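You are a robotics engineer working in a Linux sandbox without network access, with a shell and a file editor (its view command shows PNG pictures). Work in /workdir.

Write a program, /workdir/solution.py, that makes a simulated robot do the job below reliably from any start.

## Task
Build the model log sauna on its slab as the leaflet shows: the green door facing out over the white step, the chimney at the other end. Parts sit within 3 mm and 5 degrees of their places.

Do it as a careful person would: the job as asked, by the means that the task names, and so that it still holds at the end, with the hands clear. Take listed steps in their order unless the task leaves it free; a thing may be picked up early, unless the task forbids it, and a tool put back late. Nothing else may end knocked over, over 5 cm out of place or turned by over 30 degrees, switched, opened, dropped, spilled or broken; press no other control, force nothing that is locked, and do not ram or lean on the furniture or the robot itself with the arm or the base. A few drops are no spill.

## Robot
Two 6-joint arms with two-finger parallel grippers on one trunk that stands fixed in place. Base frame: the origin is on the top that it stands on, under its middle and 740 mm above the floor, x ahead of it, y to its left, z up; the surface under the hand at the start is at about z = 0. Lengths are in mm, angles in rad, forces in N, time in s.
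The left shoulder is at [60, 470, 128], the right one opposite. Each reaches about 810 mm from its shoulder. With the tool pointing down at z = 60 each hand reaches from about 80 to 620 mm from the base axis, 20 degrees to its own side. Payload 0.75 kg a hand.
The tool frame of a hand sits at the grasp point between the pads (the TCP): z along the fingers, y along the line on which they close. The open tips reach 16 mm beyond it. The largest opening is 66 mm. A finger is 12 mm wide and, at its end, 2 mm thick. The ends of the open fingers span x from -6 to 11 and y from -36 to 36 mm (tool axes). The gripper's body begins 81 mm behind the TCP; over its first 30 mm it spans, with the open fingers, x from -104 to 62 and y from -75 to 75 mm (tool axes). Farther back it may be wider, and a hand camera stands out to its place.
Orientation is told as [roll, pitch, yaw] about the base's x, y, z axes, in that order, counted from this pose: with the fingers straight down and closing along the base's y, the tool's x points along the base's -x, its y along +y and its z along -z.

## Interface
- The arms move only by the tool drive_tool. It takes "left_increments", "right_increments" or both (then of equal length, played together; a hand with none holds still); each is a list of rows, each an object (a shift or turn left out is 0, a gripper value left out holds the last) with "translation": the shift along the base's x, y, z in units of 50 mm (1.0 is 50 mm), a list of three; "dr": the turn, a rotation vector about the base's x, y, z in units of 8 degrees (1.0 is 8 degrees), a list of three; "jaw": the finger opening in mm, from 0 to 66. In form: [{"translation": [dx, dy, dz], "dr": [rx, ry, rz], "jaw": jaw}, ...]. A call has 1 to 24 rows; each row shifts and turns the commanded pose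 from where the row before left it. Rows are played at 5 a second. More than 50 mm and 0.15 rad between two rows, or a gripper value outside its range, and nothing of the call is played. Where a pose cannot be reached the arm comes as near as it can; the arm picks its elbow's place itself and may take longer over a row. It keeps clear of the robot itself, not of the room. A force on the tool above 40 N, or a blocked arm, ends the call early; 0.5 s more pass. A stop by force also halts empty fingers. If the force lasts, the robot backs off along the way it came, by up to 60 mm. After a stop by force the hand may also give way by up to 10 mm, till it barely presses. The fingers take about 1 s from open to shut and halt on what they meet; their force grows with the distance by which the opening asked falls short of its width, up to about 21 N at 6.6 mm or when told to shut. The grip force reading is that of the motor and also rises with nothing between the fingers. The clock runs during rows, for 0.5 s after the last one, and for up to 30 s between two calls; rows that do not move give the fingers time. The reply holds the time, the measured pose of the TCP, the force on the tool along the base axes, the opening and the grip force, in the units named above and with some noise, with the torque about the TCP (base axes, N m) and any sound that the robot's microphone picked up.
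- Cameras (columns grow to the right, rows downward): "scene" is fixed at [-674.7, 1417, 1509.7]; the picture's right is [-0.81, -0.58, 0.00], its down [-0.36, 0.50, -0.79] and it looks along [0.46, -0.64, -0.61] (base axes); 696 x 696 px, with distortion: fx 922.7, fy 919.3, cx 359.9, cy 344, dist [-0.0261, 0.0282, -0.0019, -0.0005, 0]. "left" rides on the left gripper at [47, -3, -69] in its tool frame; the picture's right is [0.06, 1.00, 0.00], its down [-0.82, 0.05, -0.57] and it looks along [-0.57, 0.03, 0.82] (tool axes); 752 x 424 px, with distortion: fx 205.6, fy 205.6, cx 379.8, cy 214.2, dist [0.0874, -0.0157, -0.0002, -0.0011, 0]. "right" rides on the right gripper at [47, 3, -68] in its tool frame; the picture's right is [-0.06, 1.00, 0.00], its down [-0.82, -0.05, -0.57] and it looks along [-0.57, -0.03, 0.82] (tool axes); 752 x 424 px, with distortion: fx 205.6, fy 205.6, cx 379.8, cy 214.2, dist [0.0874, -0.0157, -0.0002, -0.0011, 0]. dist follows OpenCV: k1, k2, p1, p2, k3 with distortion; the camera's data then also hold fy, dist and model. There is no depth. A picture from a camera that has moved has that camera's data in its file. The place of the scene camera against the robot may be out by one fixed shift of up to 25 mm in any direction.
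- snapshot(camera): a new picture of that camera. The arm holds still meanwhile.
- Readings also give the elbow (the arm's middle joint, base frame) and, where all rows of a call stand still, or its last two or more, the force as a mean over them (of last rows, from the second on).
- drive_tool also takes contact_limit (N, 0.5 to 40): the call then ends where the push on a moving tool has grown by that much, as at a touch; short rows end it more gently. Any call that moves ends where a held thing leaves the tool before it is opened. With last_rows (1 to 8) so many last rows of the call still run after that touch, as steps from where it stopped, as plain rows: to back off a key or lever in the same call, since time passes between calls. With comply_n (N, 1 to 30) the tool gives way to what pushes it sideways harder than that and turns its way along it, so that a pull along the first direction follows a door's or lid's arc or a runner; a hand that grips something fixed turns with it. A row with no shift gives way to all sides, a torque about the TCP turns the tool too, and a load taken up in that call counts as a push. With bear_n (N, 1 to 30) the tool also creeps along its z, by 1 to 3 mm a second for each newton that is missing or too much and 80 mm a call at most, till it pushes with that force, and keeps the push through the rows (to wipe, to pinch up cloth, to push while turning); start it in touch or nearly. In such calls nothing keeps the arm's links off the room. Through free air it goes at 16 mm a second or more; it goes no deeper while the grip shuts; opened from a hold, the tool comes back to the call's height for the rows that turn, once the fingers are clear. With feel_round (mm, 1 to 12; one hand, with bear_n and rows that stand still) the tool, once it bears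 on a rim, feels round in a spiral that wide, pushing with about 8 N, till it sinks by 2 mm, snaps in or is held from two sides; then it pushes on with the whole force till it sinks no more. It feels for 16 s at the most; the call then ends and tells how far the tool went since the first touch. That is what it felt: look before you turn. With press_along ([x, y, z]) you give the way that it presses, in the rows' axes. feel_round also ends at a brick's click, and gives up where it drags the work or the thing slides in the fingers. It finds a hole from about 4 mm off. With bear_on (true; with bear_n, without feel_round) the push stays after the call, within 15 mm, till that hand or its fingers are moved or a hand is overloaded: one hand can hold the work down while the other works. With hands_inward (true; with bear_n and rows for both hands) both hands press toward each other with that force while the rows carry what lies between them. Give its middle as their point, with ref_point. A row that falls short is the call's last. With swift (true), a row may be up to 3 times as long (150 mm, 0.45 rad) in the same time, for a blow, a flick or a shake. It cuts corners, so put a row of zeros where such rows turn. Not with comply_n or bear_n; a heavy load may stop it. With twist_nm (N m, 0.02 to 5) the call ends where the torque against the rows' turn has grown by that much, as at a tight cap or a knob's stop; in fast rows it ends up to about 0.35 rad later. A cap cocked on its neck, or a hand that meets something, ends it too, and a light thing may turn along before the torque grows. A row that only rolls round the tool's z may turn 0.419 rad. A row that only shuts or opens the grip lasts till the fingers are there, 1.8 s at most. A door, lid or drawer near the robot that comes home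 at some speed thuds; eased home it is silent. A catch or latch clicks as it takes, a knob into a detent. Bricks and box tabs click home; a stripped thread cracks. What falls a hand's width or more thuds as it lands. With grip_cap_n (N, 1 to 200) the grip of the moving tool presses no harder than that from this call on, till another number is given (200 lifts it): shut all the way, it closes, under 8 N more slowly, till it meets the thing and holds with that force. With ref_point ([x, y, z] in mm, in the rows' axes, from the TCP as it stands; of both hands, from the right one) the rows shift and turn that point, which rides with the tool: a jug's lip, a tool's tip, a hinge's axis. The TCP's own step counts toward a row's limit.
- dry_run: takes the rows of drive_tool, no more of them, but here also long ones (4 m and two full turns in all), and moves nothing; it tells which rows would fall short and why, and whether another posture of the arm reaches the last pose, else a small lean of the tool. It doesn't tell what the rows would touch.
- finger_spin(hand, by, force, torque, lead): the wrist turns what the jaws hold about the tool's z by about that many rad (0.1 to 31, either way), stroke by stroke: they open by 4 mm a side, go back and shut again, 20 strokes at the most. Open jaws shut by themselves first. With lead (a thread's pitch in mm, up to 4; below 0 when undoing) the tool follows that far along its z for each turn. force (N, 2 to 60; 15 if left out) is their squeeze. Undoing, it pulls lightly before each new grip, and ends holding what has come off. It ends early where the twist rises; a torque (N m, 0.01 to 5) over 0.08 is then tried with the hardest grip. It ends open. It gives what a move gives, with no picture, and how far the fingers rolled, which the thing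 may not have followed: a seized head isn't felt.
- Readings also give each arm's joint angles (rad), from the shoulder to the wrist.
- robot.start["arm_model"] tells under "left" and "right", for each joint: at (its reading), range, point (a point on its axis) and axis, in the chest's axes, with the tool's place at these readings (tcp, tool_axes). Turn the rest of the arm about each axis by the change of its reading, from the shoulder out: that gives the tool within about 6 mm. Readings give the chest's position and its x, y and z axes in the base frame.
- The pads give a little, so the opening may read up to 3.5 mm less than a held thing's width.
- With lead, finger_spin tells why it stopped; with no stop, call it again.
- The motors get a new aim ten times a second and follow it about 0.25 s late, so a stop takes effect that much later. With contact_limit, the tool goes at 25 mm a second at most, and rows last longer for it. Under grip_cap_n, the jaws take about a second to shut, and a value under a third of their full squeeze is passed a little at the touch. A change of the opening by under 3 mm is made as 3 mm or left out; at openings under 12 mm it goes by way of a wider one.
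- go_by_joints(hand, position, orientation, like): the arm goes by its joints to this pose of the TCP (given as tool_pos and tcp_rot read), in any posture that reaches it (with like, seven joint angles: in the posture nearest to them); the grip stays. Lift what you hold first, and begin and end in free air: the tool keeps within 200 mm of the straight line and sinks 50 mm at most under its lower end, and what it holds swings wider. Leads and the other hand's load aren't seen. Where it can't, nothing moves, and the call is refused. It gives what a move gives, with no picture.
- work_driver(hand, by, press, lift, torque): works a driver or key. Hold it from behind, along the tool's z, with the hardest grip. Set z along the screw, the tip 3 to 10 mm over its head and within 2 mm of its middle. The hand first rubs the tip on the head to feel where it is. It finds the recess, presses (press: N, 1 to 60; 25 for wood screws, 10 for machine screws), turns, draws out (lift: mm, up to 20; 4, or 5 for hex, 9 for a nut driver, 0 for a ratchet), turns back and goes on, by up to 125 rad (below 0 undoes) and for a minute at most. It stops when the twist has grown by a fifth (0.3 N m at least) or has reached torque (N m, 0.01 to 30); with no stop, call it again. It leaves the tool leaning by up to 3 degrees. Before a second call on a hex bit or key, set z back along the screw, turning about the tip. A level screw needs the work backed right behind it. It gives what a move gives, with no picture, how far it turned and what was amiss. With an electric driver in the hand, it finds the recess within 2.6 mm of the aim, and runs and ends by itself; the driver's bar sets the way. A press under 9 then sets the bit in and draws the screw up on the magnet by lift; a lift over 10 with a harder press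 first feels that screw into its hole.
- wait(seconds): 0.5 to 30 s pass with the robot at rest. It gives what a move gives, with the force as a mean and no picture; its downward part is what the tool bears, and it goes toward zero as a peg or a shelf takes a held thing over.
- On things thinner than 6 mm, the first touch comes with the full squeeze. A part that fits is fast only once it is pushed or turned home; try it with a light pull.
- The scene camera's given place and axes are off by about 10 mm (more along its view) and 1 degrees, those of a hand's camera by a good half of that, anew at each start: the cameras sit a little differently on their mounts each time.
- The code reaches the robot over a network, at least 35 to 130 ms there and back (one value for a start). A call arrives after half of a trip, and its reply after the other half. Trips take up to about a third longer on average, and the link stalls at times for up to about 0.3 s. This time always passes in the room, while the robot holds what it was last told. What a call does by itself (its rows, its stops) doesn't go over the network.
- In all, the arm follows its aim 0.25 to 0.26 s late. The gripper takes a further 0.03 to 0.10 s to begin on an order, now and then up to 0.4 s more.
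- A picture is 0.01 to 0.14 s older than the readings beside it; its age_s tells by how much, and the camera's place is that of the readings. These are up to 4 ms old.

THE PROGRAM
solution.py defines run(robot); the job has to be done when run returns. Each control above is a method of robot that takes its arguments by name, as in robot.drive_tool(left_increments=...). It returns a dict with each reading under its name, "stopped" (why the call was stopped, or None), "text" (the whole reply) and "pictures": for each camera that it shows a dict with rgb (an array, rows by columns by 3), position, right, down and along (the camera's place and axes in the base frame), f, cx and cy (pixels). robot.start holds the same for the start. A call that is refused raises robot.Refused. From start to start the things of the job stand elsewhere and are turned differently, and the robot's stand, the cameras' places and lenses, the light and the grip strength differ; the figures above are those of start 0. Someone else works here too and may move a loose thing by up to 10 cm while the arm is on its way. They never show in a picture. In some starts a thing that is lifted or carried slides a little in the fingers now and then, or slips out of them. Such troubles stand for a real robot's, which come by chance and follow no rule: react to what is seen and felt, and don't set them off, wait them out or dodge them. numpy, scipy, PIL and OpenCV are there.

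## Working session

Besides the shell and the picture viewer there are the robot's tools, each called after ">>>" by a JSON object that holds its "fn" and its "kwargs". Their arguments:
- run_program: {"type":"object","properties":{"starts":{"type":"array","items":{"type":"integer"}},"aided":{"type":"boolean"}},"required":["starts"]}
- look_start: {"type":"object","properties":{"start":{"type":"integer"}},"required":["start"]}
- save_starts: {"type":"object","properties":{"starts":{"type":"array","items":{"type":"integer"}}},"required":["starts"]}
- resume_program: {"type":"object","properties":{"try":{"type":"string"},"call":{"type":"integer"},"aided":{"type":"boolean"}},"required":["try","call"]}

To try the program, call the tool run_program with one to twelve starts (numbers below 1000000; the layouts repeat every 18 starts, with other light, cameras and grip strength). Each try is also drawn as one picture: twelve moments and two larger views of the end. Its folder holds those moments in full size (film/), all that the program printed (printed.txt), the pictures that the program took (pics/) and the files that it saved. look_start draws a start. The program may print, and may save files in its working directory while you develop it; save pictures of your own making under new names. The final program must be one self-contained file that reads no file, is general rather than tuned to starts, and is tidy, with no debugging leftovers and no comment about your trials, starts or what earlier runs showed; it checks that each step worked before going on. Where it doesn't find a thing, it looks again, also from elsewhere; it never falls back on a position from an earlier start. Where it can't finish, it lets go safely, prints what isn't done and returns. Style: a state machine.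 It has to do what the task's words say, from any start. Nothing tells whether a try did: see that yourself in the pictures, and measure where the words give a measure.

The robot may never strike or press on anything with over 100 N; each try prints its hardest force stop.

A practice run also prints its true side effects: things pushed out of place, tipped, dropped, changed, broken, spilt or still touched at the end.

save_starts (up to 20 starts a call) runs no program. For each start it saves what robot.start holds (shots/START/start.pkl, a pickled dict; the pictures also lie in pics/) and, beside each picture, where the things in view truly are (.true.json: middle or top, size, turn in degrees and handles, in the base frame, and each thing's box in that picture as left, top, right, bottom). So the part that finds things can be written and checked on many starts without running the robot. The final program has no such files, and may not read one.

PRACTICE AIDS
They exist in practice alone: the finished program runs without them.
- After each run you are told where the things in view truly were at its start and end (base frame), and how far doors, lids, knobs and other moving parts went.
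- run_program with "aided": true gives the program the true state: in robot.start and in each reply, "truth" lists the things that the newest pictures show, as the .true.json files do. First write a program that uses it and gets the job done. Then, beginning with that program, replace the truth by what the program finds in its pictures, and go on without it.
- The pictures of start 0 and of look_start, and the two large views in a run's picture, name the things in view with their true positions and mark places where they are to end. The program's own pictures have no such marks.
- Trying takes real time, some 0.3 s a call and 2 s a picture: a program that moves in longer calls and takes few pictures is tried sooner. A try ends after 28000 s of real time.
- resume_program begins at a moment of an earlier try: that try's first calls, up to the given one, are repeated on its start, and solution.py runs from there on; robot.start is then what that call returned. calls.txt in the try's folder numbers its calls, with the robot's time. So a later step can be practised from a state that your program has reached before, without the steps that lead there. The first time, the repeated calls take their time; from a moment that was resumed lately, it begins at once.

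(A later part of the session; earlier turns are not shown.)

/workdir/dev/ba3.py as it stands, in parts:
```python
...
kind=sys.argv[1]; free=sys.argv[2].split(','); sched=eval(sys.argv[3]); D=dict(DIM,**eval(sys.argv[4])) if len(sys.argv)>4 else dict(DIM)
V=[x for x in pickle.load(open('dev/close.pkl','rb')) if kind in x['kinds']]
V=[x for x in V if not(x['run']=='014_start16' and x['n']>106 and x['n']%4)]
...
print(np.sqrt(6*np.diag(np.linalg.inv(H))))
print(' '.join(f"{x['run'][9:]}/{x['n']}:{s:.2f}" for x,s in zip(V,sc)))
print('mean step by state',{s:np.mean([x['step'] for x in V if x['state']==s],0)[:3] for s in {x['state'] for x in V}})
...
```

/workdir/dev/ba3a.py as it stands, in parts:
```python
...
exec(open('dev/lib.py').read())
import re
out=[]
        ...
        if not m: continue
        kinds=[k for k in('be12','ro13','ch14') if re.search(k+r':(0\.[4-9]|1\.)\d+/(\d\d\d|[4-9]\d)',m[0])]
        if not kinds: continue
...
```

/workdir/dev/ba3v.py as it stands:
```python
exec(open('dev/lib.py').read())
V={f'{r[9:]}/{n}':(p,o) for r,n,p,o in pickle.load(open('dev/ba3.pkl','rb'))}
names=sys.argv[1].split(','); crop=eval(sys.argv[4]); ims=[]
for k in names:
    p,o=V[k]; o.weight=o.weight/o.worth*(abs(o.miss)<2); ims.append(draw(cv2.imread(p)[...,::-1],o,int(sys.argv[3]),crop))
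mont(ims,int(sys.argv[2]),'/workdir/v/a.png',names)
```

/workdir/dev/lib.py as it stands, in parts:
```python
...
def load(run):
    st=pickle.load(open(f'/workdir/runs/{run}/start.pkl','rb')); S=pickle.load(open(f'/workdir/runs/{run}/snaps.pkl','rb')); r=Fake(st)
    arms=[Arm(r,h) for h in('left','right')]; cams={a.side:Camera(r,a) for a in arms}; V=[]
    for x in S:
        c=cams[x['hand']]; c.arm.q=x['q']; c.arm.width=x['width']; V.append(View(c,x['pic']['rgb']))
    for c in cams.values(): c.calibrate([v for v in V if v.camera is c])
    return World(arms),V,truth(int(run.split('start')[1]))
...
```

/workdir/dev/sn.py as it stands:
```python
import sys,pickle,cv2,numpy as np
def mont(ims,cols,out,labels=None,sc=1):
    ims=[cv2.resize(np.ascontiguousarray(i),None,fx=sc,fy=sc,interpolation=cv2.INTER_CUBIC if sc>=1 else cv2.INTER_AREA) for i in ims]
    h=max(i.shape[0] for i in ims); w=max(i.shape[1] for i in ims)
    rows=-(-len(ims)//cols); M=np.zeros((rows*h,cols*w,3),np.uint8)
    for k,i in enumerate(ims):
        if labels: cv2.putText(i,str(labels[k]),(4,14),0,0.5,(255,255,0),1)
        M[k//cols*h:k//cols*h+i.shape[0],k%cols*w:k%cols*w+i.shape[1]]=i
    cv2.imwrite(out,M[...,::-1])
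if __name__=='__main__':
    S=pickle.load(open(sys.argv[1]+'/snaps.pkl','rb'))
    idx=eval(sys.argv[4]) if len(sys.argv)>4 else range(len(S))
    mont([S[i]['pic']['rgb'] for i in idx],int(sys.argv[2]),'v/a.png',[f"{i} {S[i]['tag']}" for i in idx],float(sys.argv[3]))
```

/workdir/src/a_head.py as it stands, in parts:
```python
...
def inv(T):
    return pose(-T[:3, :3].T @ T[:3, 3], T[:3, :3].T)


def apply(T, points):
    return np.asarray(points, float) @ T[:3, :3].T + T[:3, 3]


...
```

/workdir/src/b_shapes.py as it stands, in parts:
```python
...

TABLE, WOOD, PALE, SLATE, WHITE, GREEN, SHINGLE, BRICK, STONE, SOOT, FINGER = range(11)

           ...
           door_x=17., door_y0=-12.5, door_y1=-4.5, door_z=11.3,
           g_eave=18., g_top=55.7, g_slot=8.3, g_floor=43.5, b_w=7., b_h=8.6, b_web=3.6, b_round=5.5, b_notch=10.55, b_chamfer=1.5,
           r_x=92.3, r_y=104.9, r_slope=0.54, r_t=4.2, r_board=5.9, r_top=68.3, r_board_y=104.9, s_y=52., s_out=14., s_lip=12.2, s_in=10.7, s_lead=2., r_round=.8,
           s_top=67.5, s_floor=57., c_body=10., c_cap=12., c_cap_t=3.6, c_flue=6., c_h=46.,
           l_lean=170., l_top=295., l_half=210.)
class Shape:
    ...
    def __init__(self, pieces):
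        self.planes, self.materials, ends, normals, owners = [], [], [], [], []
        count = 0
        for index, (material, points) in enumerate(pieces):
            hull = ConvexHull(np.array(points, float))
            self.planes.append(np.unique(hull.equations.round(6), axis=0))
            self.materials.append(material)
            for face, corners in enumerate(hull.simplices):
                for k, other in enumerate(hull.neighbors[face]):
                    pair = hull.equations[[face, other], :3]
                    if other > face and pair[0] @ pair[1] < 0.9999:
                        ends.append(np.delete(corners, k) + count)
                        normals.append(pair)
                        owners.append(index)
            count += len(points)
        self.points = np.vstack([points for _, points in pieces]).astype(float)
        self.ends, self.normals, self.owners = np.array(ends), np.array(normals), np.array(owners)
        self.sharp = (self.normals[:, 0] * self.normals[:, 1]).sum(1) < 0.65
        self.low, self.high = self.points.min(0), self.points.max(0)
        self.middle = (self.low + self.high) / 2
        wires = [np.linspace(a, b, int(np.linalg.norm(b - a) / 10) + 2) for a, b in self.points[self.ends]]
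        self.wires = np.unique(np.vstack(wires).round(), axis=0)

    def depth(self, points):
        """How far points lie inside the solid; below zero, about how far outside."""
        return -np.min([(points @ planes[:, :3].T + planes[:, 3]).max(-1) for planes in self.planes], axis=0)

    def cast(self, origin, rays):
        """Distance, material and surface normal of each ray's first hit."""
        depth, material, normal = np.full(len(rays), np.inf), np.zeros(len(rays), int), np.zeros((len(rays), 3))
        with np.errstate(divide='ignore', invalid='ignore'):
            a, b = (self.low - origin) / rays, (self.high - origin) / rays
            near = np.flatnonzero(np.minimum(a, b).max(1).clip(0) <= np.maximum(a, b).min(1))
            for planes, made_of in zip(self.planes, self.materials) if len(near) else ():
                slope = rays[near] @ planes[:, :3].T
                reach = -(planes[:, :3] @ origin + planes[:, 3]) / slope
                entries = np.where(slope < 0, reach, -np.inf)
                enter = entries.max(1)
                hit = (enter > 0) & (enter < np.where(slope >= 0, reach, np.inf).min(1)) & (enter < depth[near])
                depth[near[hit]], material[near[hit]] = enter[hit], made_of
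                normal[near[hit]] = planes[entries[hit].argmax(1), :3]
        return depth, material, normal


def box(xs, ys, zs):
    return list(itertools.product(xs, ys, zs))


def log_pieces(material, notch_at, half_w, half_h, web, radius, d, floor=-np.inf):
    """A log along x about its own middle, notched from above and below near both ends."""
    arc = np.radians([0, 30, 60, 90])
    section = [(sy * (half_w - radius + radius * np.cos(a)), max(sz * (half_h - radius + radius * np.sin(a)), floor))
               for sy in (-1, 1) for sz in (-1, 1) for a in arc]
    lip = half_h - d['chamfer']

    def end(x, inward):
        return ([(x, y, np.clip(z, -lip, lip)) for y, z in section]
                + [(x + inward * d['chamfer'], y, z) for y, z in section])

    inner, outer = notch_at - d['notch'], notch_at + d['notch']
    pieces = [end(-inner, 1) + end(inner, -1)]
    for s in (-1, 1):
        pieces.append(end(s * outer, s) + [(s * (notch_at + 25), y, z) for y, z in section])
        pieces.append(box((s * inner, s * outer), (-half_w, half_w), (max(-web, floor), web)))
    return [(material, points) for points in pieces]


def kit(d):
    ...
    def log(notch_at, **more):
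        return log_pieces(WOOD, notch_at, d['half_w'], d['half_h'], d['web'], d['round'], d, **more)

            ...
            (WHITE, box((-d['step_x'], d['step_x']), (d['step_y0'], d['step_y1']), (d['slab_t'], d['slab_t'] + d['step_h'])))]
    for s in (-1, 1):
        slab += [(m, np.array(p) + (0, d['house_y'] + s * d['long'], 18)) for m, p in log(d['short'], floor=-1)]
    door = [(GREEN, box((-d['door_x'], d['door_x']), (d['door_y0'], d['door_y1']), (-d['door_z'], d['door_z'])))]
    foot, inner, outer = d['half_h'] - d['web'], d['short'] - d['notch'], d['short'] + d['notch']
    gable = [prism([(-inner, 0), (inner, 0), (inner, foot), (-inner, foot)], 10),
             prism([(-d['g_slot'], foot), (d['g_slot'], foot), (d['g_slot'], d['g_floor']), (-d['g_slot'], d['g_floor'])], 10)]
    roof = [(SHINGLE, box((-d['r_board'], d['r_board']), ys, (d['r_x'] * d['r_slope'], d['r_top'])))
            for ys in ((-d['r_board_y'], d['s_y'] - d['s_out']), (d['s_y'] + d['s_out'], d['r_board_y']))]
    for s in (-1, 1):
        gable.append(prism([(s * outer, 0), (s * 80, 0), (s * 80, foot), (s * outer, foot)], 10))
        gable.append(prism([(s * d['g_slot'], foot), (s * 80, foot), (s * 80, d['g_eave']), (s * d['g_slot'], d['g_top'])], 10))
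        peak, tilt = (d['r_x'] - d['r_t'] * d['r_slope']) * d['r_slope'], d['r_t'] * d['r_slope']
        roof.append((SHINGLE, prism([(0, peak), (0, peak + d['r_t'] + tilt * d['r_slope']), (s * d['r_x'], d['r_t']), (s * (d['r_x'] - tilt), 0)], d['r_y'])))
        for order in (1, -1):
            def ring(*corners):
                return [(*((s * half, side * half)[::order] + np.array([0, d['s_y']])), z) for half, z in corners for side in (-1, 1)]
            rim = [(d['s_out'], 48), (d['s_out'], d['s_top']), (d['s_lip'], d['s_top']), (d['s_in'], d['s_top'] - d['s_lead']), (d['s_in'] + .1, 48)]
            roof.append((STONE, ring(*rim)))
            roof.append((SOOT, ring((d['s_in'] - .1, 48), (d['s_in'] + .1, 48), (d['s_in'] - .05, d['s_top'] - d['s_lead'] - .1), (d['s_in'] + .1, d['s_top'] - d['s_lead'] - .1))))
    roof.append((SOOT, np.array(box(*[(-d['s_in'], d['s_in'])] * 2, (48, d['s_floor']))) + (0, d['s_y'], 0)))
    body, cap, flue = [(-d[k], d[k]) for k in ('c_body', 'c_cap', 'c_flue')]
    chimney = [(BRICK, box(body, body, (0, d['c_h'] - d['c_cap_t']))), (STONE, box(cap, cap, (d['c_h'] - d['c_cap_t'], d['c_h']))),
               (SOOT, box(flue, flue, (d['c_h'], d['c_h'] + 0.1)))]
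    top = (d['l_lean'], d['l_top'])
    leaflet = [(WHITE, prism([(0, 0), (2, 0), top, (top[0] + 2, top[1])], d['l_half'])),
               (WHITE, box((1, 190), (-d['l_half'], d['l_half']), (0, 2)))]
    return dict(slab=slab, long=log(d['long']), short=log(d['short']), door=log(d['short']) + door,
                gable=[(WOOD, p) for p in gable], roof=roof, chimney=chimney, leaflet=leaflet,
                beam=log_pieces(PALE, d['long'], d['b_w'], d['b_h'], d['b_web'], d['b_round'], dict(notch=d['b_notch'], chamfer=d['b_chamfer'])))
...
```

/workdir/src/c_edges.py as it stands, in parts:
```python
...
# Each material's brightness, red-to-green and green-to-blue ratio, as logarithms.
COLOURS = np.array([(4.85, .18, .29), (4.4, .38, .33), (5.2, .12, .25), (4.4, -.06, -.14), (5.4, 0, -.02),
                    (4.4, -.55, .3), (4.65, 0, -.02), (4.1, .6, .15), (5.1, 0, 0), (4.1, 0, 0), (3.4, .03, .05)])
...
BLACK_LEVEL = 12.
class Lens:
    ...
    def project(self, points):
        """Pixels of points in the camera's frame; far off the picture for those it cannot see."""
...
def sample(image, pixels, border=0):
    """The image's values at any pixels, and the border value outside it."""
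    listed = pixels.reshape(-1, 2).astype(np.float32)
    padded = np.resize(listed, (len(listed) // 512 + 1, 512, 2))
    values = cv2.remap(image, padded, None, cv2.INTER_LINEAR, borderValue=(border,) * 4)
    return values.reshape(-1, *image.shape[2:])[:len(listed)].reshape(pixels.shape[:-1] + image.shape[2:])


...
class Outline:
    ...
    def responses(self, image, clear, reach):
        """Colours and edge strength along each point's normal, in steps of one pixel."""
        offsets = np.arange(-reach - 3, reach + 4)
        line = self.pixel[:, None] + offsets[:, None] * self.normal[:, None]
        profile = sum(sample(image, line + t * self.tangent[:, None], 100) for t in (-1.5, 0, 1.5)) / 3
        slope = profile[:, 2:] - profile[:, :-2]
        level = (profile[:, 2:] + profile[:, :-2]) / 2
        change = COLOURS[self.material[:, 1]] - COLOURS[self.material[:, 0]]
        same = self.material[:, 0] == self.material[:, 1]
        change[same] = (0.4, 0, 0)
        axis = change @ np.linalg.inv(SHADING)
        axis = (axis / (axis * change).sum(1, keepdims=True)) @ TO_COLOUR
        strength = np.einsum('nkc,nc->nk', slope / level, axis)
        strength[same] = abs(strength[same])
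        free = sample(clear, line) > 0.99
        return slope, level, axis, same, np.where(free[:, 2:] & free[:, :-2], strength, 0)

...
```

View /workdir/v/a.png

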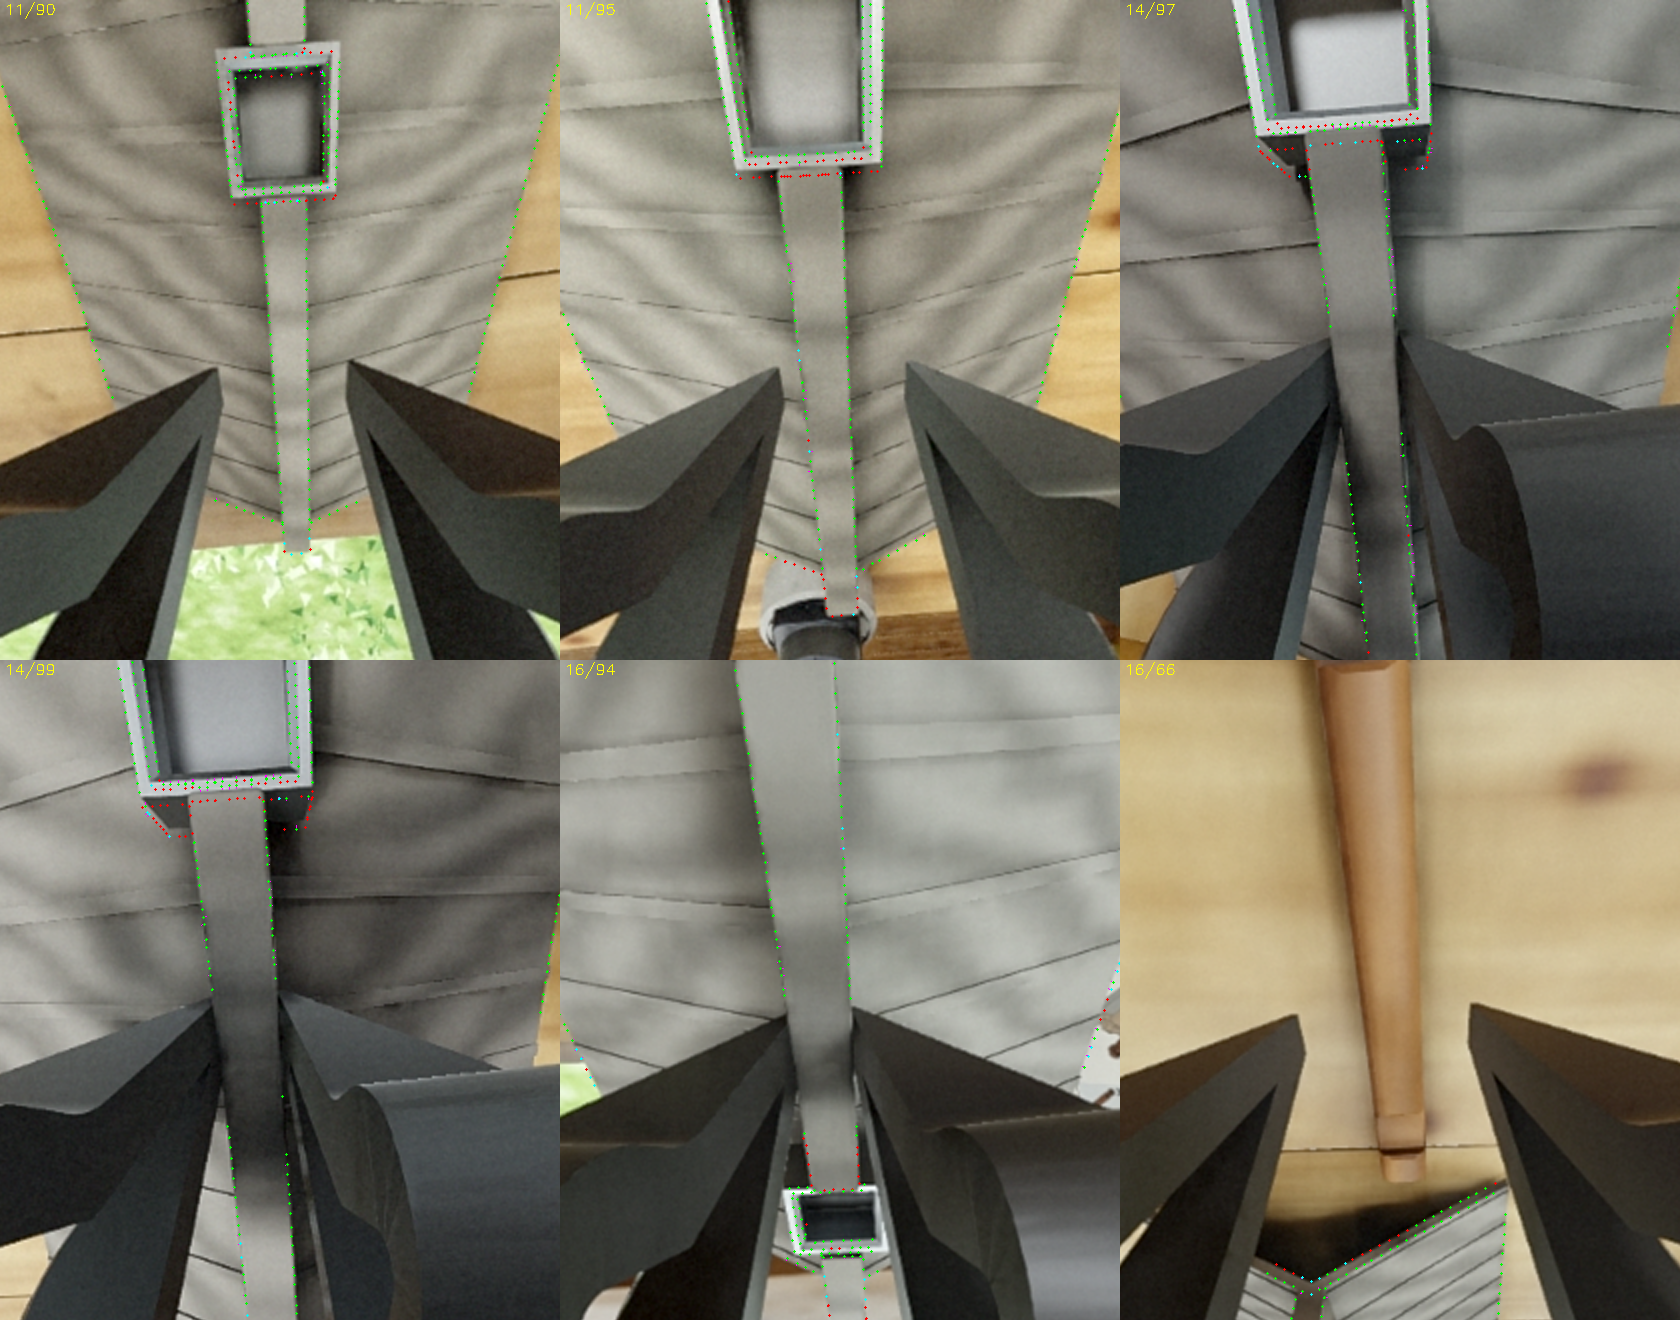

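```bash
cd /workdir; export OMP_NUM_THREADS=1 OPENBLAS_NUM_THREADS=1; python - <<'E'
s=open('src/b_shapes.py').read()
a=s.index("        for order in (1, -1):"); b=s.index("    body, cap, flue =")
s=s[:a]+"""    socket = (-d['s_out'], d['s_out']), (d['s_y'] - d['s_out'], d['s_y'] + d['s_out'])
    roof += [(SHINGLE, box(*socket, (48, d['s_top'] - 0.1))), (STONE, box(*socket, (d['s_top'] - 0.1, d['s_top'])))]
"""+s[b:]
s=s.replace("s_y=52., s_out=14., s_lip=12.2, s_in=10.7, s_lead=2., r_round=.8,","s_y=52., s_out=13.5, r_gap=13.5,").replace("s_top=67.5, s_floor=57.,","s_top=67.,")
s=s.replace("d['s_y'] - d['s_out']), (d['s_y'] + d['s_out'], d['r_board_y'])","d['s_y'] - d['r_gap']), (d['s_y'] + d['r_gap'], d['r_board_y'])")
open('src/b_shapes.py','w').write(s)
E
python dev/ba3.py roof s_out,s_top,s_y,r_gap,r_board,r_top,r_board_y,r_slope,r_t "[7,7,6,6,5,5,4,4,3,3,3,2.5,2.5]" "dict(r_slope=.53,r_board=5.8)" | tail -8;  python dev/ba3v.py 11/90,11/95,14/97,6/101,16/94,11/99 3 2 "(240,0,520,330)"
```

```text
3 0.17 0.89 {'s_out': 13.47, 's_top': 67.12, 's_y': 51.42, 'r_gap': 13.37, 'r_board': 5.82, 'r_top': 68.03, 'r_board_y': 104.71, 'r_slope': 0.53, 'r_t': 4.37}
3 0.16 0.89 {'s_out': 13.47, 's_top': 67.13, 's_y': 51.4, 'r_gap': 13.36, 'r_board': 5.81, 'r_top': 68.03, 'r_board_y': 104.71, 'r_slope': 0.53, 'r_t': 4.37}
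3 0.16 0.89 {'s_out': 13.47, 's_top': 67.15, 's_y': 51.42, 'r_gap': 13.35, 'r_board': 5.82, 'r_top': 68.02, 'r_board_y': 104.72, 'r_slope': 0.53, 'r_t': 4.36}
2.5 0.16 0.89 {'s_out': 13.47, 's_top': 67.16, 's_y': 51.47, 'r_gap': 13.35, 'r_board': 5.82, 'r_top': 68.0, 'r_board_y': 104.72, 'r_slope': 0.53, 'r_t': 4.36}
2.5 0.16 0.89 {'s_out': 13.47, 's_top': 67.15, 's_y': 51.49, 'r_gap': 13.35, 'r_board': 5.82, 'r_top': 67.95, 'r_board_y': 104.77, 'r_slope': 0.53, 'r_t': 4.36}
[0.06 0.39 0.32 0.11 0.05 0.38 0.51 0.   0.19]
11/90:0.98 11/91:0.90 11/92:0.99 11/93:0.92 11/94:0.91 11/95:0.90 11/98:0.83 11/99:0.81 11/100:0.78 6/100:0.86 6/101:0.80 6/102:0.82 6/103:0.85 14/96:0.97 14/97:0.99 14/98:0.89 14/99:0.89 14/100:0.86 14/101:0.88 16/66:0.55 16/92:0.96 16/93:0.80 16/94:0.76 16/96:0.89 16/97:0.91 16/98:0.86 16/99:0.94 16/100:0.93 16/101:0.94 16/102:0.93 16/103:0.90 16/104:0.90 16/105:0.93 16/106:0.93 16/108:0.90 16/112:0.92 16/116:0.93 16/120:0.93 16/124:0.90 16/128:0.91 16/132:0.93
mean step by state {'approach': array([ 0.03,  0.59, -0.  ]), 'lift': array([-0.01,  0.6 , -0.07]), 'align': array([0.05, 0.58, 0.02]), 'verify': array([0.06, 0.41, 0.41])}
```

View /workdir/v/a.png

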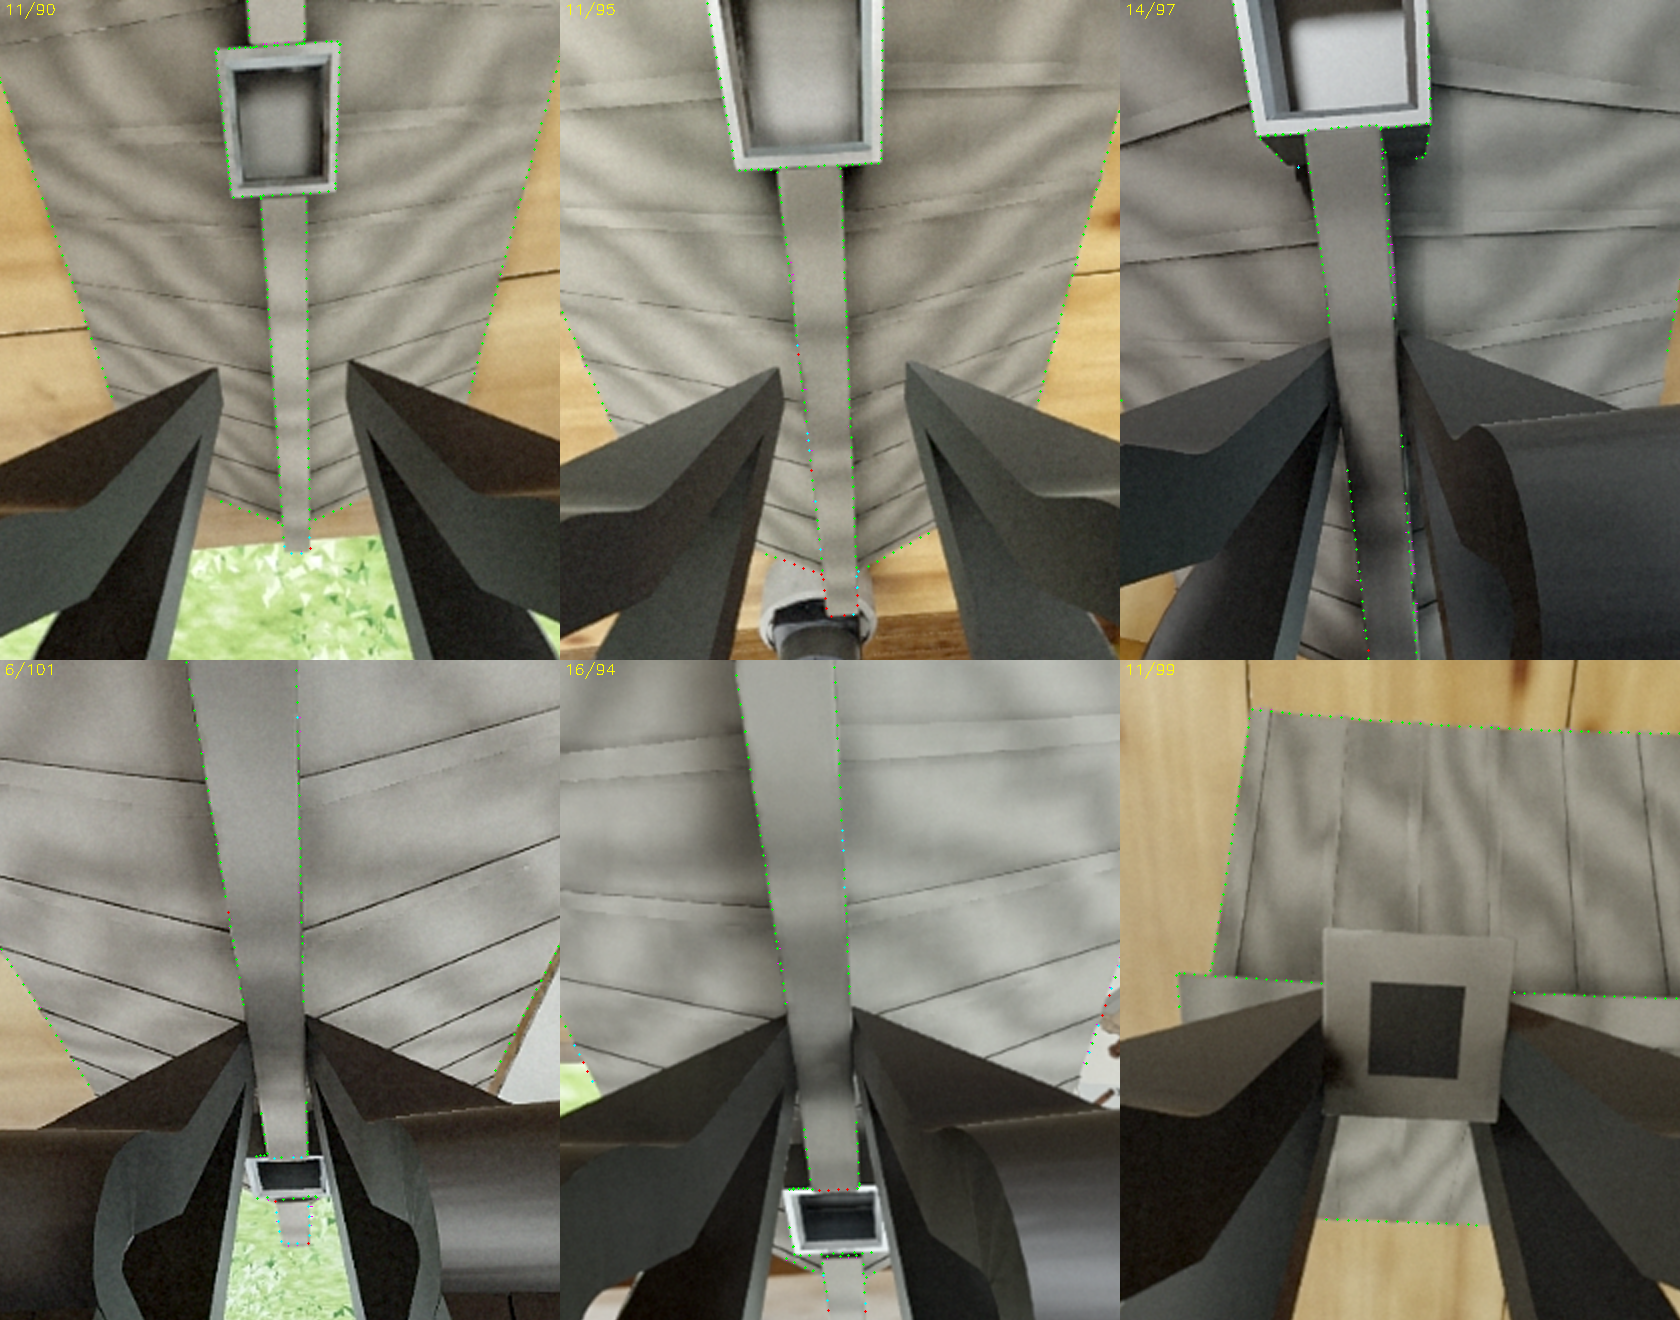

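```bash
cd /workdir; export OMP_NUM_THREADS=1 OPENBLAS_NUM_THREADS=1; sed -i "s/r_slope=0.54, r_t=4.2, r_board=5.9, r_top=68.3/r_slope=0.533, r_t=4.35, r_board=5.85, r_top=68.1/; s/s_y=52., s_out=13.5, r_gap=13.5/s_y=51.8, s_out=13.5, r_gap=13.5/; s/s_top=67.,/s_top=67.2,/; s/b_web=3.6, b_round=5.5, b_notch=10.55, b_chamfer=1.5/b_web=3.5, b_round=5., b_notch=10.8, b_chamfer=1.3/" src/b_shapes.py; python dev/ba3.py beam b_w,b_h,b_web,b_round,b_notch "[4,3,3,2.5]" | tail -4;  python dev/ba3v.py 11/85,6/89,6/90,6/93,6/97,14/89,14/95,16/87 8 2 "(330,0,430,424)"
```

```text
2.5 0.33 0.66 {'b_w': 7.0, 'b_h': 8.01, 'b_web': 3.23, 'b_round': 4.32, 'b_notch': 10.72}
[0.04 0.33 0.3  0.52 0.3 ]
11/84:0.88 11/85:0.34 11/86:0.75 11/87:0.80 11/88:0.77 11/89:0.83 6/54:0.47 6/89:0.53 6/90:0.37 6/91:0.56 6/92:0.56 6/93:0.47 6/94:0.45 6/95:0.57 6/96:0.53 6/97:0.55 6/98:0.62 6/99:0.80 14/79:0.82 14/84:0.75 14/85:0.66 14/86:0.68 14/87:0.77 14/88:0.82 14/89:0.66 14/90:0.69 14/91:0.92 14/92:0.66 14/93:0.52 14/94:0.75 14/95:0.53 16/81:0.74 16/86:0.88 16/87:0.61 16/88:0.63 16/89:0.79 16/90:0.79 16/91:0.72
mean step by state {'approach': array([0.  , 0.01, 0.02]), 'verify': array([ 0.03, -0.01,  0.99]), 'align': array([-0.03,  0.01,  0.03]), 'lift': array([ 0.2 ,  0.11, -0.05])}
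```

View /workdir/v/a.png

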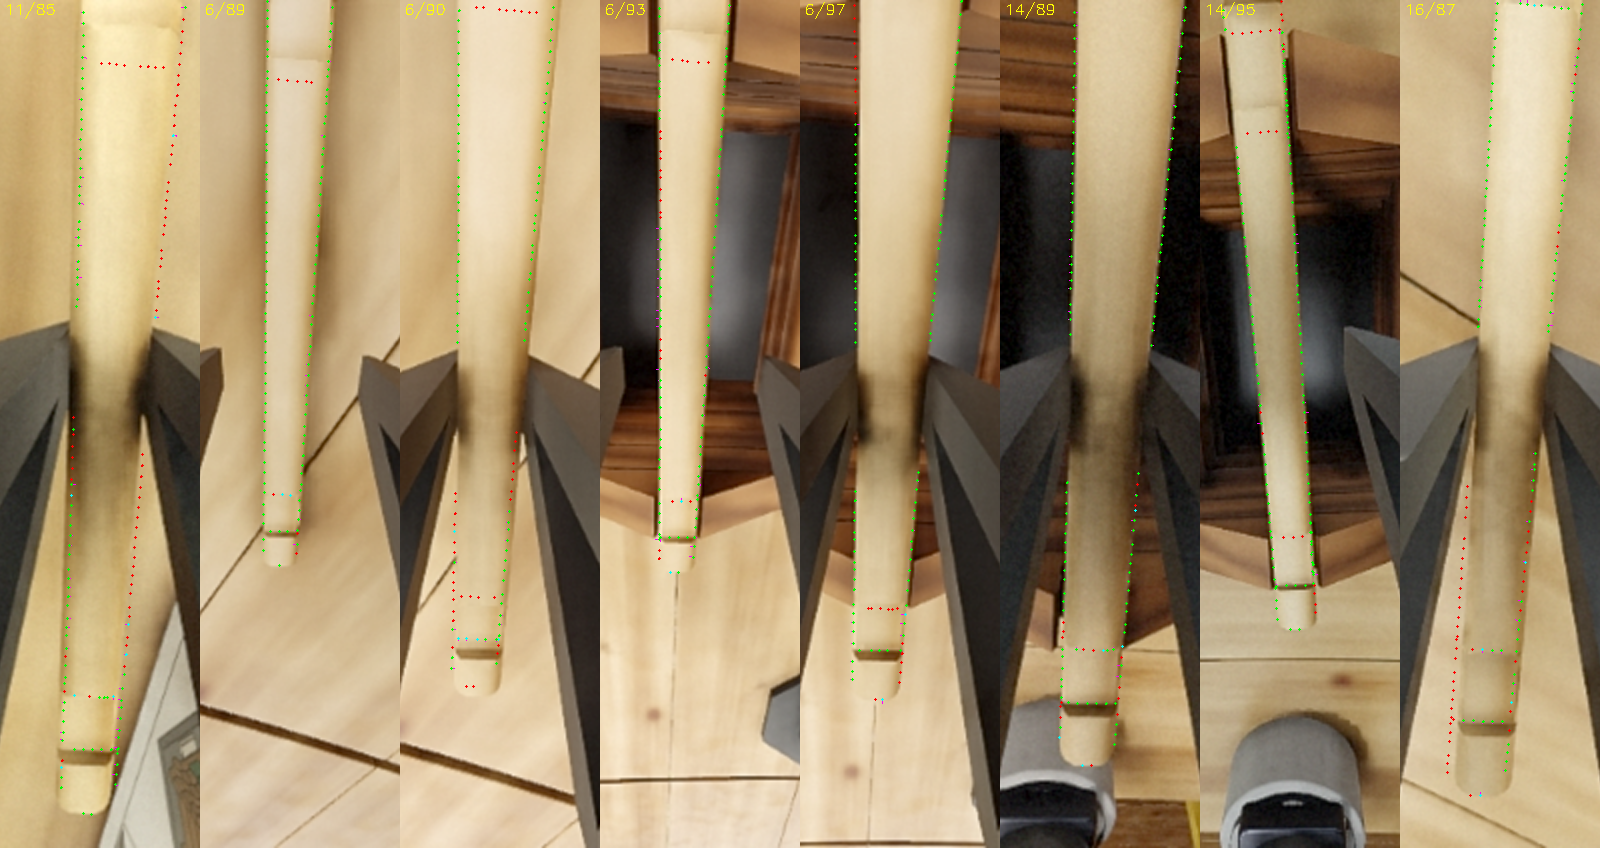

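```bash
cd /workdir; export OMP_NUM_THREADS=1 OPENBLAS_NUM_THREADS=1; cat > dev/be1.py <<'E'
exec(open('dev/lib.py').read())
V={f'{r[9:]}/{n}':(p,o) for r,n,p,o in pickle.load(open('dev/ba3.pkl','rb'))}
C={f"{x['run'][9:]}/{x['n']}":x for x in pickle.load(open('dev/close.pkl','rb'))}
im=np.full((900,1400,3),255,np.uint8)
for row,k in enumerate(sys.argv[1].split(',')):
    x=C[k]; rgb=cv2.imread(x['path'])[...,::-1].astype(np.float32)+BLACK_LEVEL; l=x['lens']; L=Lens(dict(f=l['f'][0],fy=l['f'][1],cx=l['c'][0],cy=l['c'][1],dist=l['dist'],rgb=rgb))
    T=dict(x['scene'])['beam']; xs=np.arange(-100,100,.25); s=np.sign(inv(T)[0,3])
    P=np.stack([L.project(apply(T,np.c_[-s*xs,0*xs+y,0*xs+8.5])) for y in(-2,-1,0,1,2)]); v=np.log(sample(rgb,P,12).mean((0,2)))
    y0=55+row*90; v=v-np.median(v)
    cv2.polylines(im,[np.c_[700+xs*7,y0-v.clip(-.4,.3)*130].astype(np.int32)],False,(0,0,0)); cv2.putText(im,k,(650,y0-20),0,.5,(0,0,255))
for x in(-95,-80.6,-59.4,59.4,80.6,95): cv2.line(im,(int(700+7*x),0),(int(700+7*x),900),(0,200,0))
cv2.imwrite('v/a.png',im)
E
python dev/be1.py 11/84,11/85,11/89,6/89,6/93,6/99,14/84,14/95,16/86,16/90
```

```text
(no output)
```

View /workdir/v/a.png

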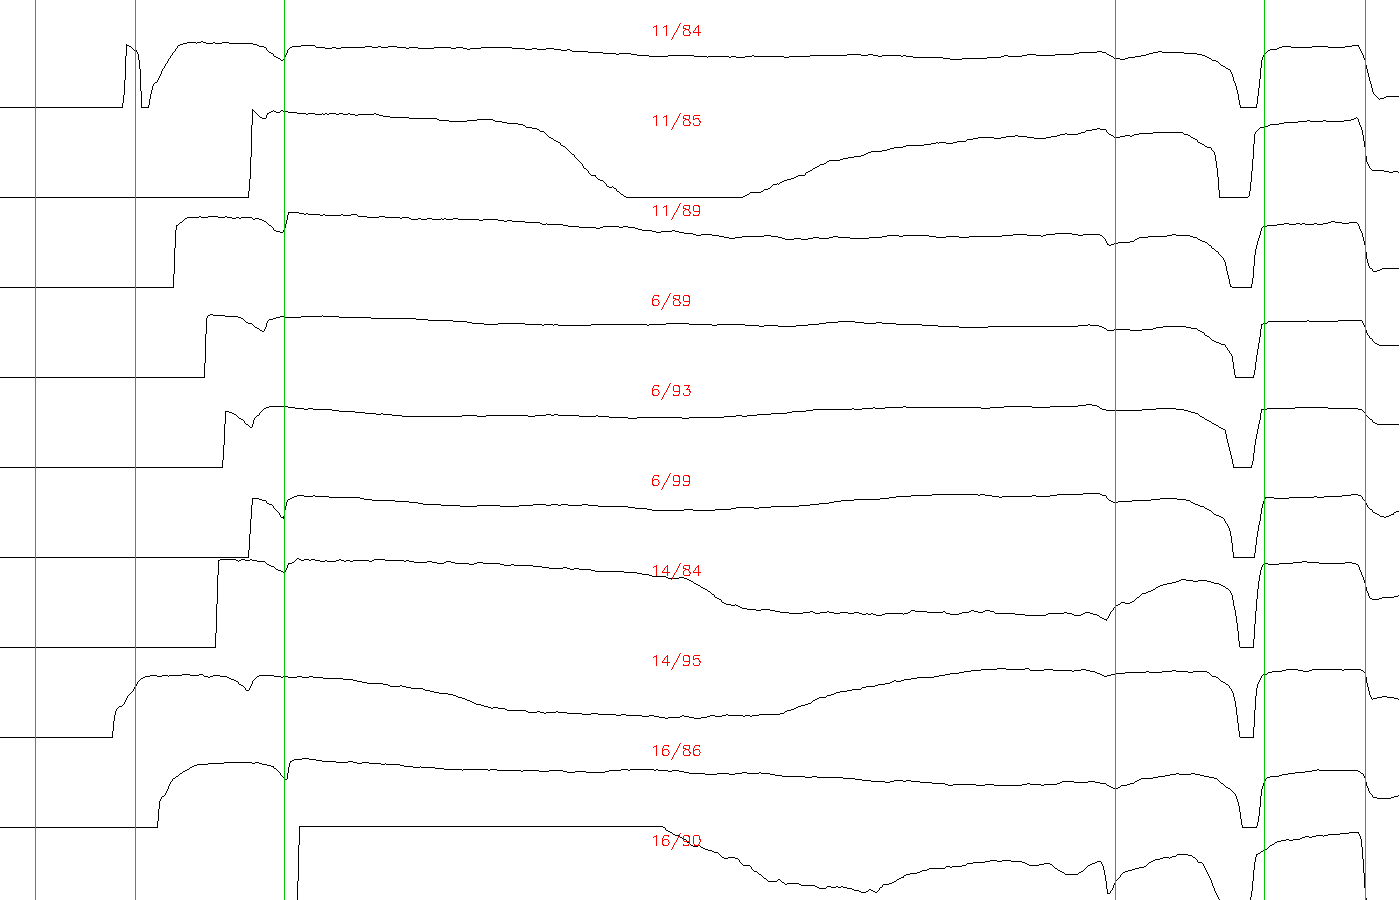

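```bash
cd /workdir; export OMP_NUM_THREADS=1 OPENBLAS_NUM_THREADS=1; python - <<'E'
s=open('src/b_shapes.py').read()
s=s.replace("TABLE, WOOD, PALE, SLATE, WHITE, GREEN, SHINGLE, BRICK, STONE, SOOT, FINGER = range(11)","TABLE, WOOD, PALE, PALE_NOTCH, PALE_END, SLATE, WHITE, GREEN, SHINGLE, BRICK, STONE, SOOT, FINGER = range(13)")
s=s.replace("self.materials.append(material)","self.materials.append(np.where((material == PALE) & (abs(self.planes[-1][:, 0]) > 0.9), PALE_END, material))")
s=s.replace("""                depth[near[hit]], material[near[hit]] = enter[hit], made_of
                normal[near[hit]] = planes[entries[hit].argmax(1), :3]""","""                face = entries[hit].argmax(1)
                depth[near[hit]], material[near[hit]], normal[near[hit]] = enter[hit], made_of[face], planes[face, :3]""")
s=s.replace("""    pieces = [end(-inner, 1) + end(inner, -1)]
    for s in (-1, 1):
        pieces.append(end(s * outer, s) + [(s * (notch_at + 25), y, z) for y, z in section])
        pieces.append(box((s * inner, s * outer), (-half_w, half_w), (max(-web, floor), web)))
    return [(material, points) for points in pieces]""","""    pieces = [(material, end(-inner, 1) + end(inner, -1))]
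    for s in (-1, 1):
        pieces.append((material, end(s * outer, s) + [(s * (notch_at + 25), y, z) for y, z in section]))
        pieces.append((PALE_NOTCH if material == PALE else material, box((s * inner, s * outer), (-half_w, half_w), (max(-web, floor), web))))
    return pieces""")
open('src/b_shapes.py','w').write(s)
s=open('src/c_edges.py').read()
s=s.replace("(5.2, .12, .25), (4.4, -.06, -.14)","(5.2, .12, .25), (5.06, .12, .25), (4.7, .12, .25), (4.4, -.06, -.14)")
s=s.replace("""        same = self.material[:, 0] == self.material[:, 1]
""","""        same = (self.material[:, 0] == self.material[:, 1]) | (np.isin(self.material.max(1), (PALE, PALE_NOTCH)) & (self.material.min(1) == TABLE))
""")
open('src/c_edges.py','w').write(s)
E
python dev/ba3.py beam b_w,b_web,b_round,b_notch,b_chamfer "[14,12,10,8,6,5,4,3,3,2.5,2.5]" | tail -7;  python dev/ba3v.py 11/85,6/89,6/90,6/93,6/97,14/89,14/95,16/87 8 2 "(330,0,430,424)"
```

```text
3 0.31 0.79 {'b_w': 6.85, 'b_web': 4.48, 'b_round': 1.92, 'b_notch': 10.07, 'b_chamfer': 2.53}
3 0.3 0.8 {'b_w': 6.85, 'b_web': 4.48, 'b_round': 1.94, 'b_notch': 10.06, 'b_chamfer': 2.52}
2.5 0.29 0.79 {'b_w': 6.85, 'b_web': 4.51, 'b_round': 1.99, 'b_notch': 10.04, 'b_chamfer': 2.51}
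2.5 0.28 0.79 {'b_w': 6.86, 'b_web': 4.51, 'b_round': 2.02, 'b_notch': 10.04, 'b_chamfer': 2.51}
[0.05 0.29 0.51 0.24 0.44]
11/84:0.93 11/85:0.32 11/86:0.79 11/87:0.87 11/88:0.86 11/89:0.95 6/54:0.52 6/89:0.87 6/90:0.45 6/91:0.84 6/92:0.83 6/93:0.88 6/94:0.87 6/95:0.83 6/96:0.77 6/97:0.77 6/98:0.70 6/99:0.85 14/79:0.57 14/84:0.80 14/85:0.83 14/86:0.68 14/87:0.84 14/88:0.81 14/89:0.78 14/90:0.97 14/91:0.97 14/92:0.67 14/93:0.69 14/94:0.75 14/95:0.90 16/81:0.64 16/86:0.84 16/87:0.89 16/88:0.90 16/89:0.86 16/90:0.79 16/91:0.89
mean step by state {'lift': array([ 0.04, -0.28,  0.24]), 'align': array([-0.01,  0.  , -0.75]), 'verify': array([0.06, 0.04, 1.11]), 'approach': array([ 0.55, -0.23,  0.03])}
```

View /workdir/v/a.png

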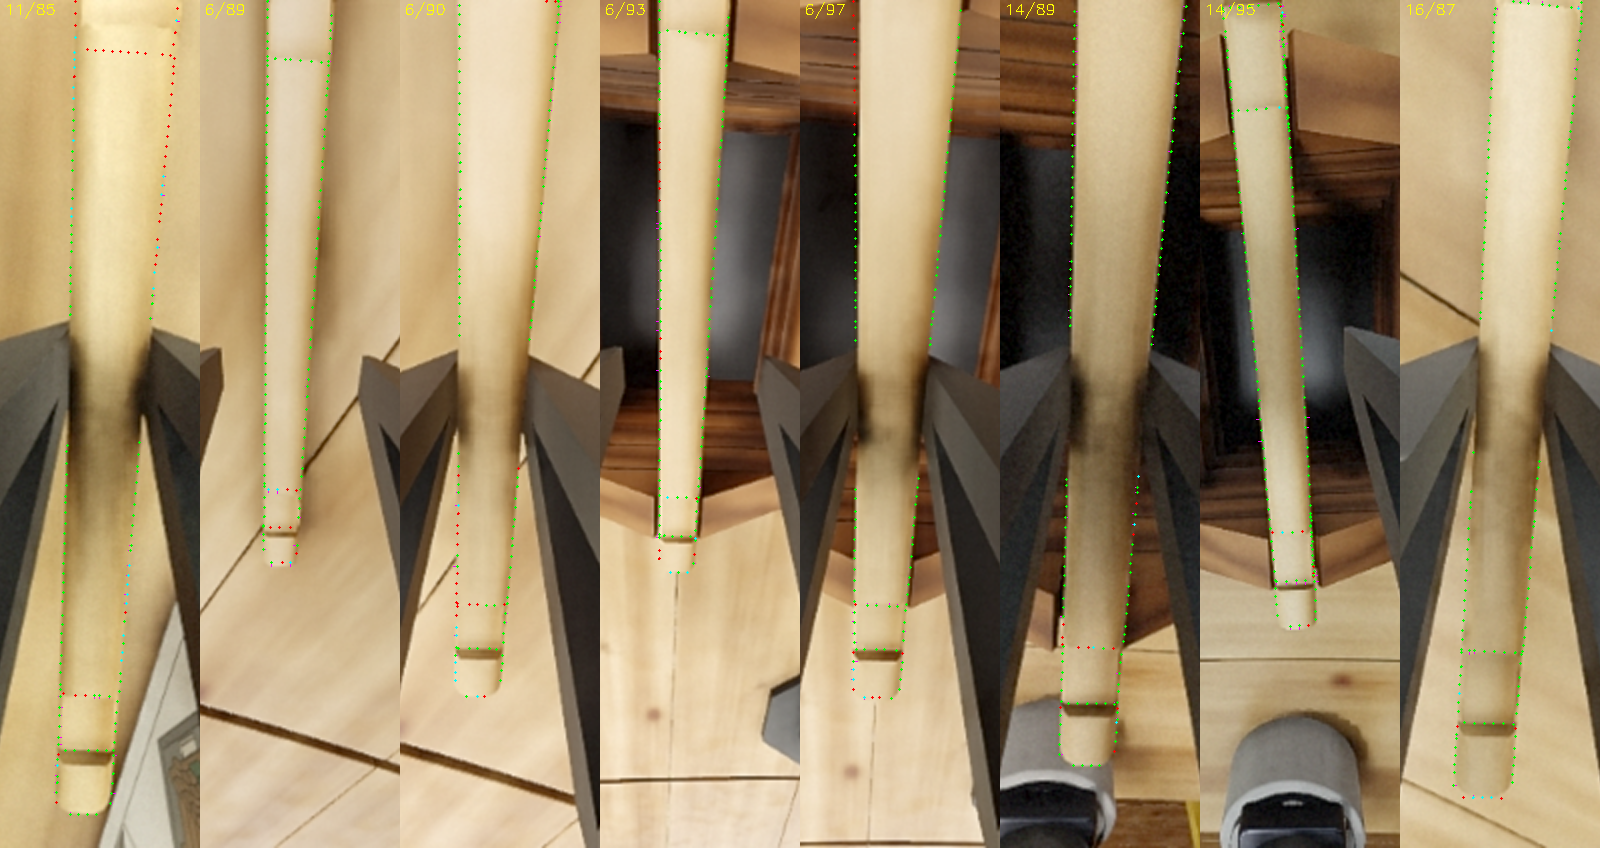

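```bash
cd /workdir; export OMP_NUM_THREADS=1 OPENBLAS_NUM_THREADS=1; sed -i "s/abs(self.planes\[-1\]\[:, 0\]) > 0.9/abs(self.planes[-1][:, 0]) > 0.5/; s/b_web=3.5, b_round=5., b_notch=10.8, b_chamfer=1.3/b_web=4.2, b_round=4.5, b_notch=10.55, b_chamfer=1.5/; s/b_h=8.6/b_h=8.5/" src/b_shapes.py; sed -i "s/for k in('be12','ro13','ch14')/for k in eval(os.environ.get('K',\"('be12','ro13','ch14')\"))/; s/^import re/import re,os/" dev/ba3a.py; K="('be12',)" python dev/ba3a.py 014_start11 014_start6 014_start14 014_start16;  python dev/ba3.py beam b_w,b_web,b_round,b_notch,b_chamfer "[3,3,3,2.5,2.5,2.5]" | tail -9;  python dev/ba3v.py 11/84,11/85,6/89,6/90,6/93,6/97,14/89,14/95,16/87 9 2 "(335,0,425,424)"
```

```text
014_start11 6
014_start6 18
014_start14 31
014_start16 38
3 0.26 0.64 {'b_w': 7.04, 'b_web': 3.8, 'b_round': 4.47, 'b_notch': 10.71, 'b_chamfer': 1.53}
3 0.22 0.63 {'b_w': 7.05, 'b_web': 3.71, 'b_round': 4.47, 'b_notch': 10.8, 'b_chamfer': 1.5}
3 0.22 0.62 {'b_w': 7.05, 'b_web': 3.63, 'b_round': 4.45, 'b_notch': 10.87, 'b_chamfer': 1.45}
2.5 0.22 0.63 {'b_w': 7.05, 'b_web': 3.63, 'b_round': 4.47, 'b_notch': 10.89, 'b_chamfer': 1.49}
2.5 0.22 0.62 {'b_w': 7.05, 'b_web': 3.63, 'b_round': 4.47, 'b_notch': 10.9, 'b_chamfer': 1.44}
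2.5 0.21 0.63 {'b_w': 7.05, 'b_web': 3.65, 'b_round': 4.47, 'b_notch': 10.88, 'b_chamfer': 1.52}
[0.05 0.4  0.46 0.41 0.57]
11/84:0.74 11/85:0.35 11/86:0.43 11/87:0.48 11/88:0.47 11/89:0.49 6/54:0.61 6/89:0.44 6/90:0.71 6/91:0.88 6/92:0.84 6/93:0.42 6/94:0.43 6/95:0.91 6/96:0.79 6/97:0.81 6/98:0.71 6/99:0.44 14/79:0.53 14/84:0.51 14/85:0.88 14/86:0.67 14/87:0.80 14/88:0.84 14/89:0.79 14/90:0.50 14/91:0.77 14/92:0.76 14/93:0.77 14/94:0.78 14/95:0.45 16/81:0.64 16/86:0.54 16/87:0.46 16/88:0.63 16/89:0.57 16/90:0.52 16/91:0.52
mean step by state {'lift': array([ 0.14,  0.01, -0.06]), 'align': array([ 0.05,  0.  , -0.1 ]), 'approach': array([0.13, 0.  , 0.01]), 'verify': array([-0.01, -0.01,  0.76])}
```

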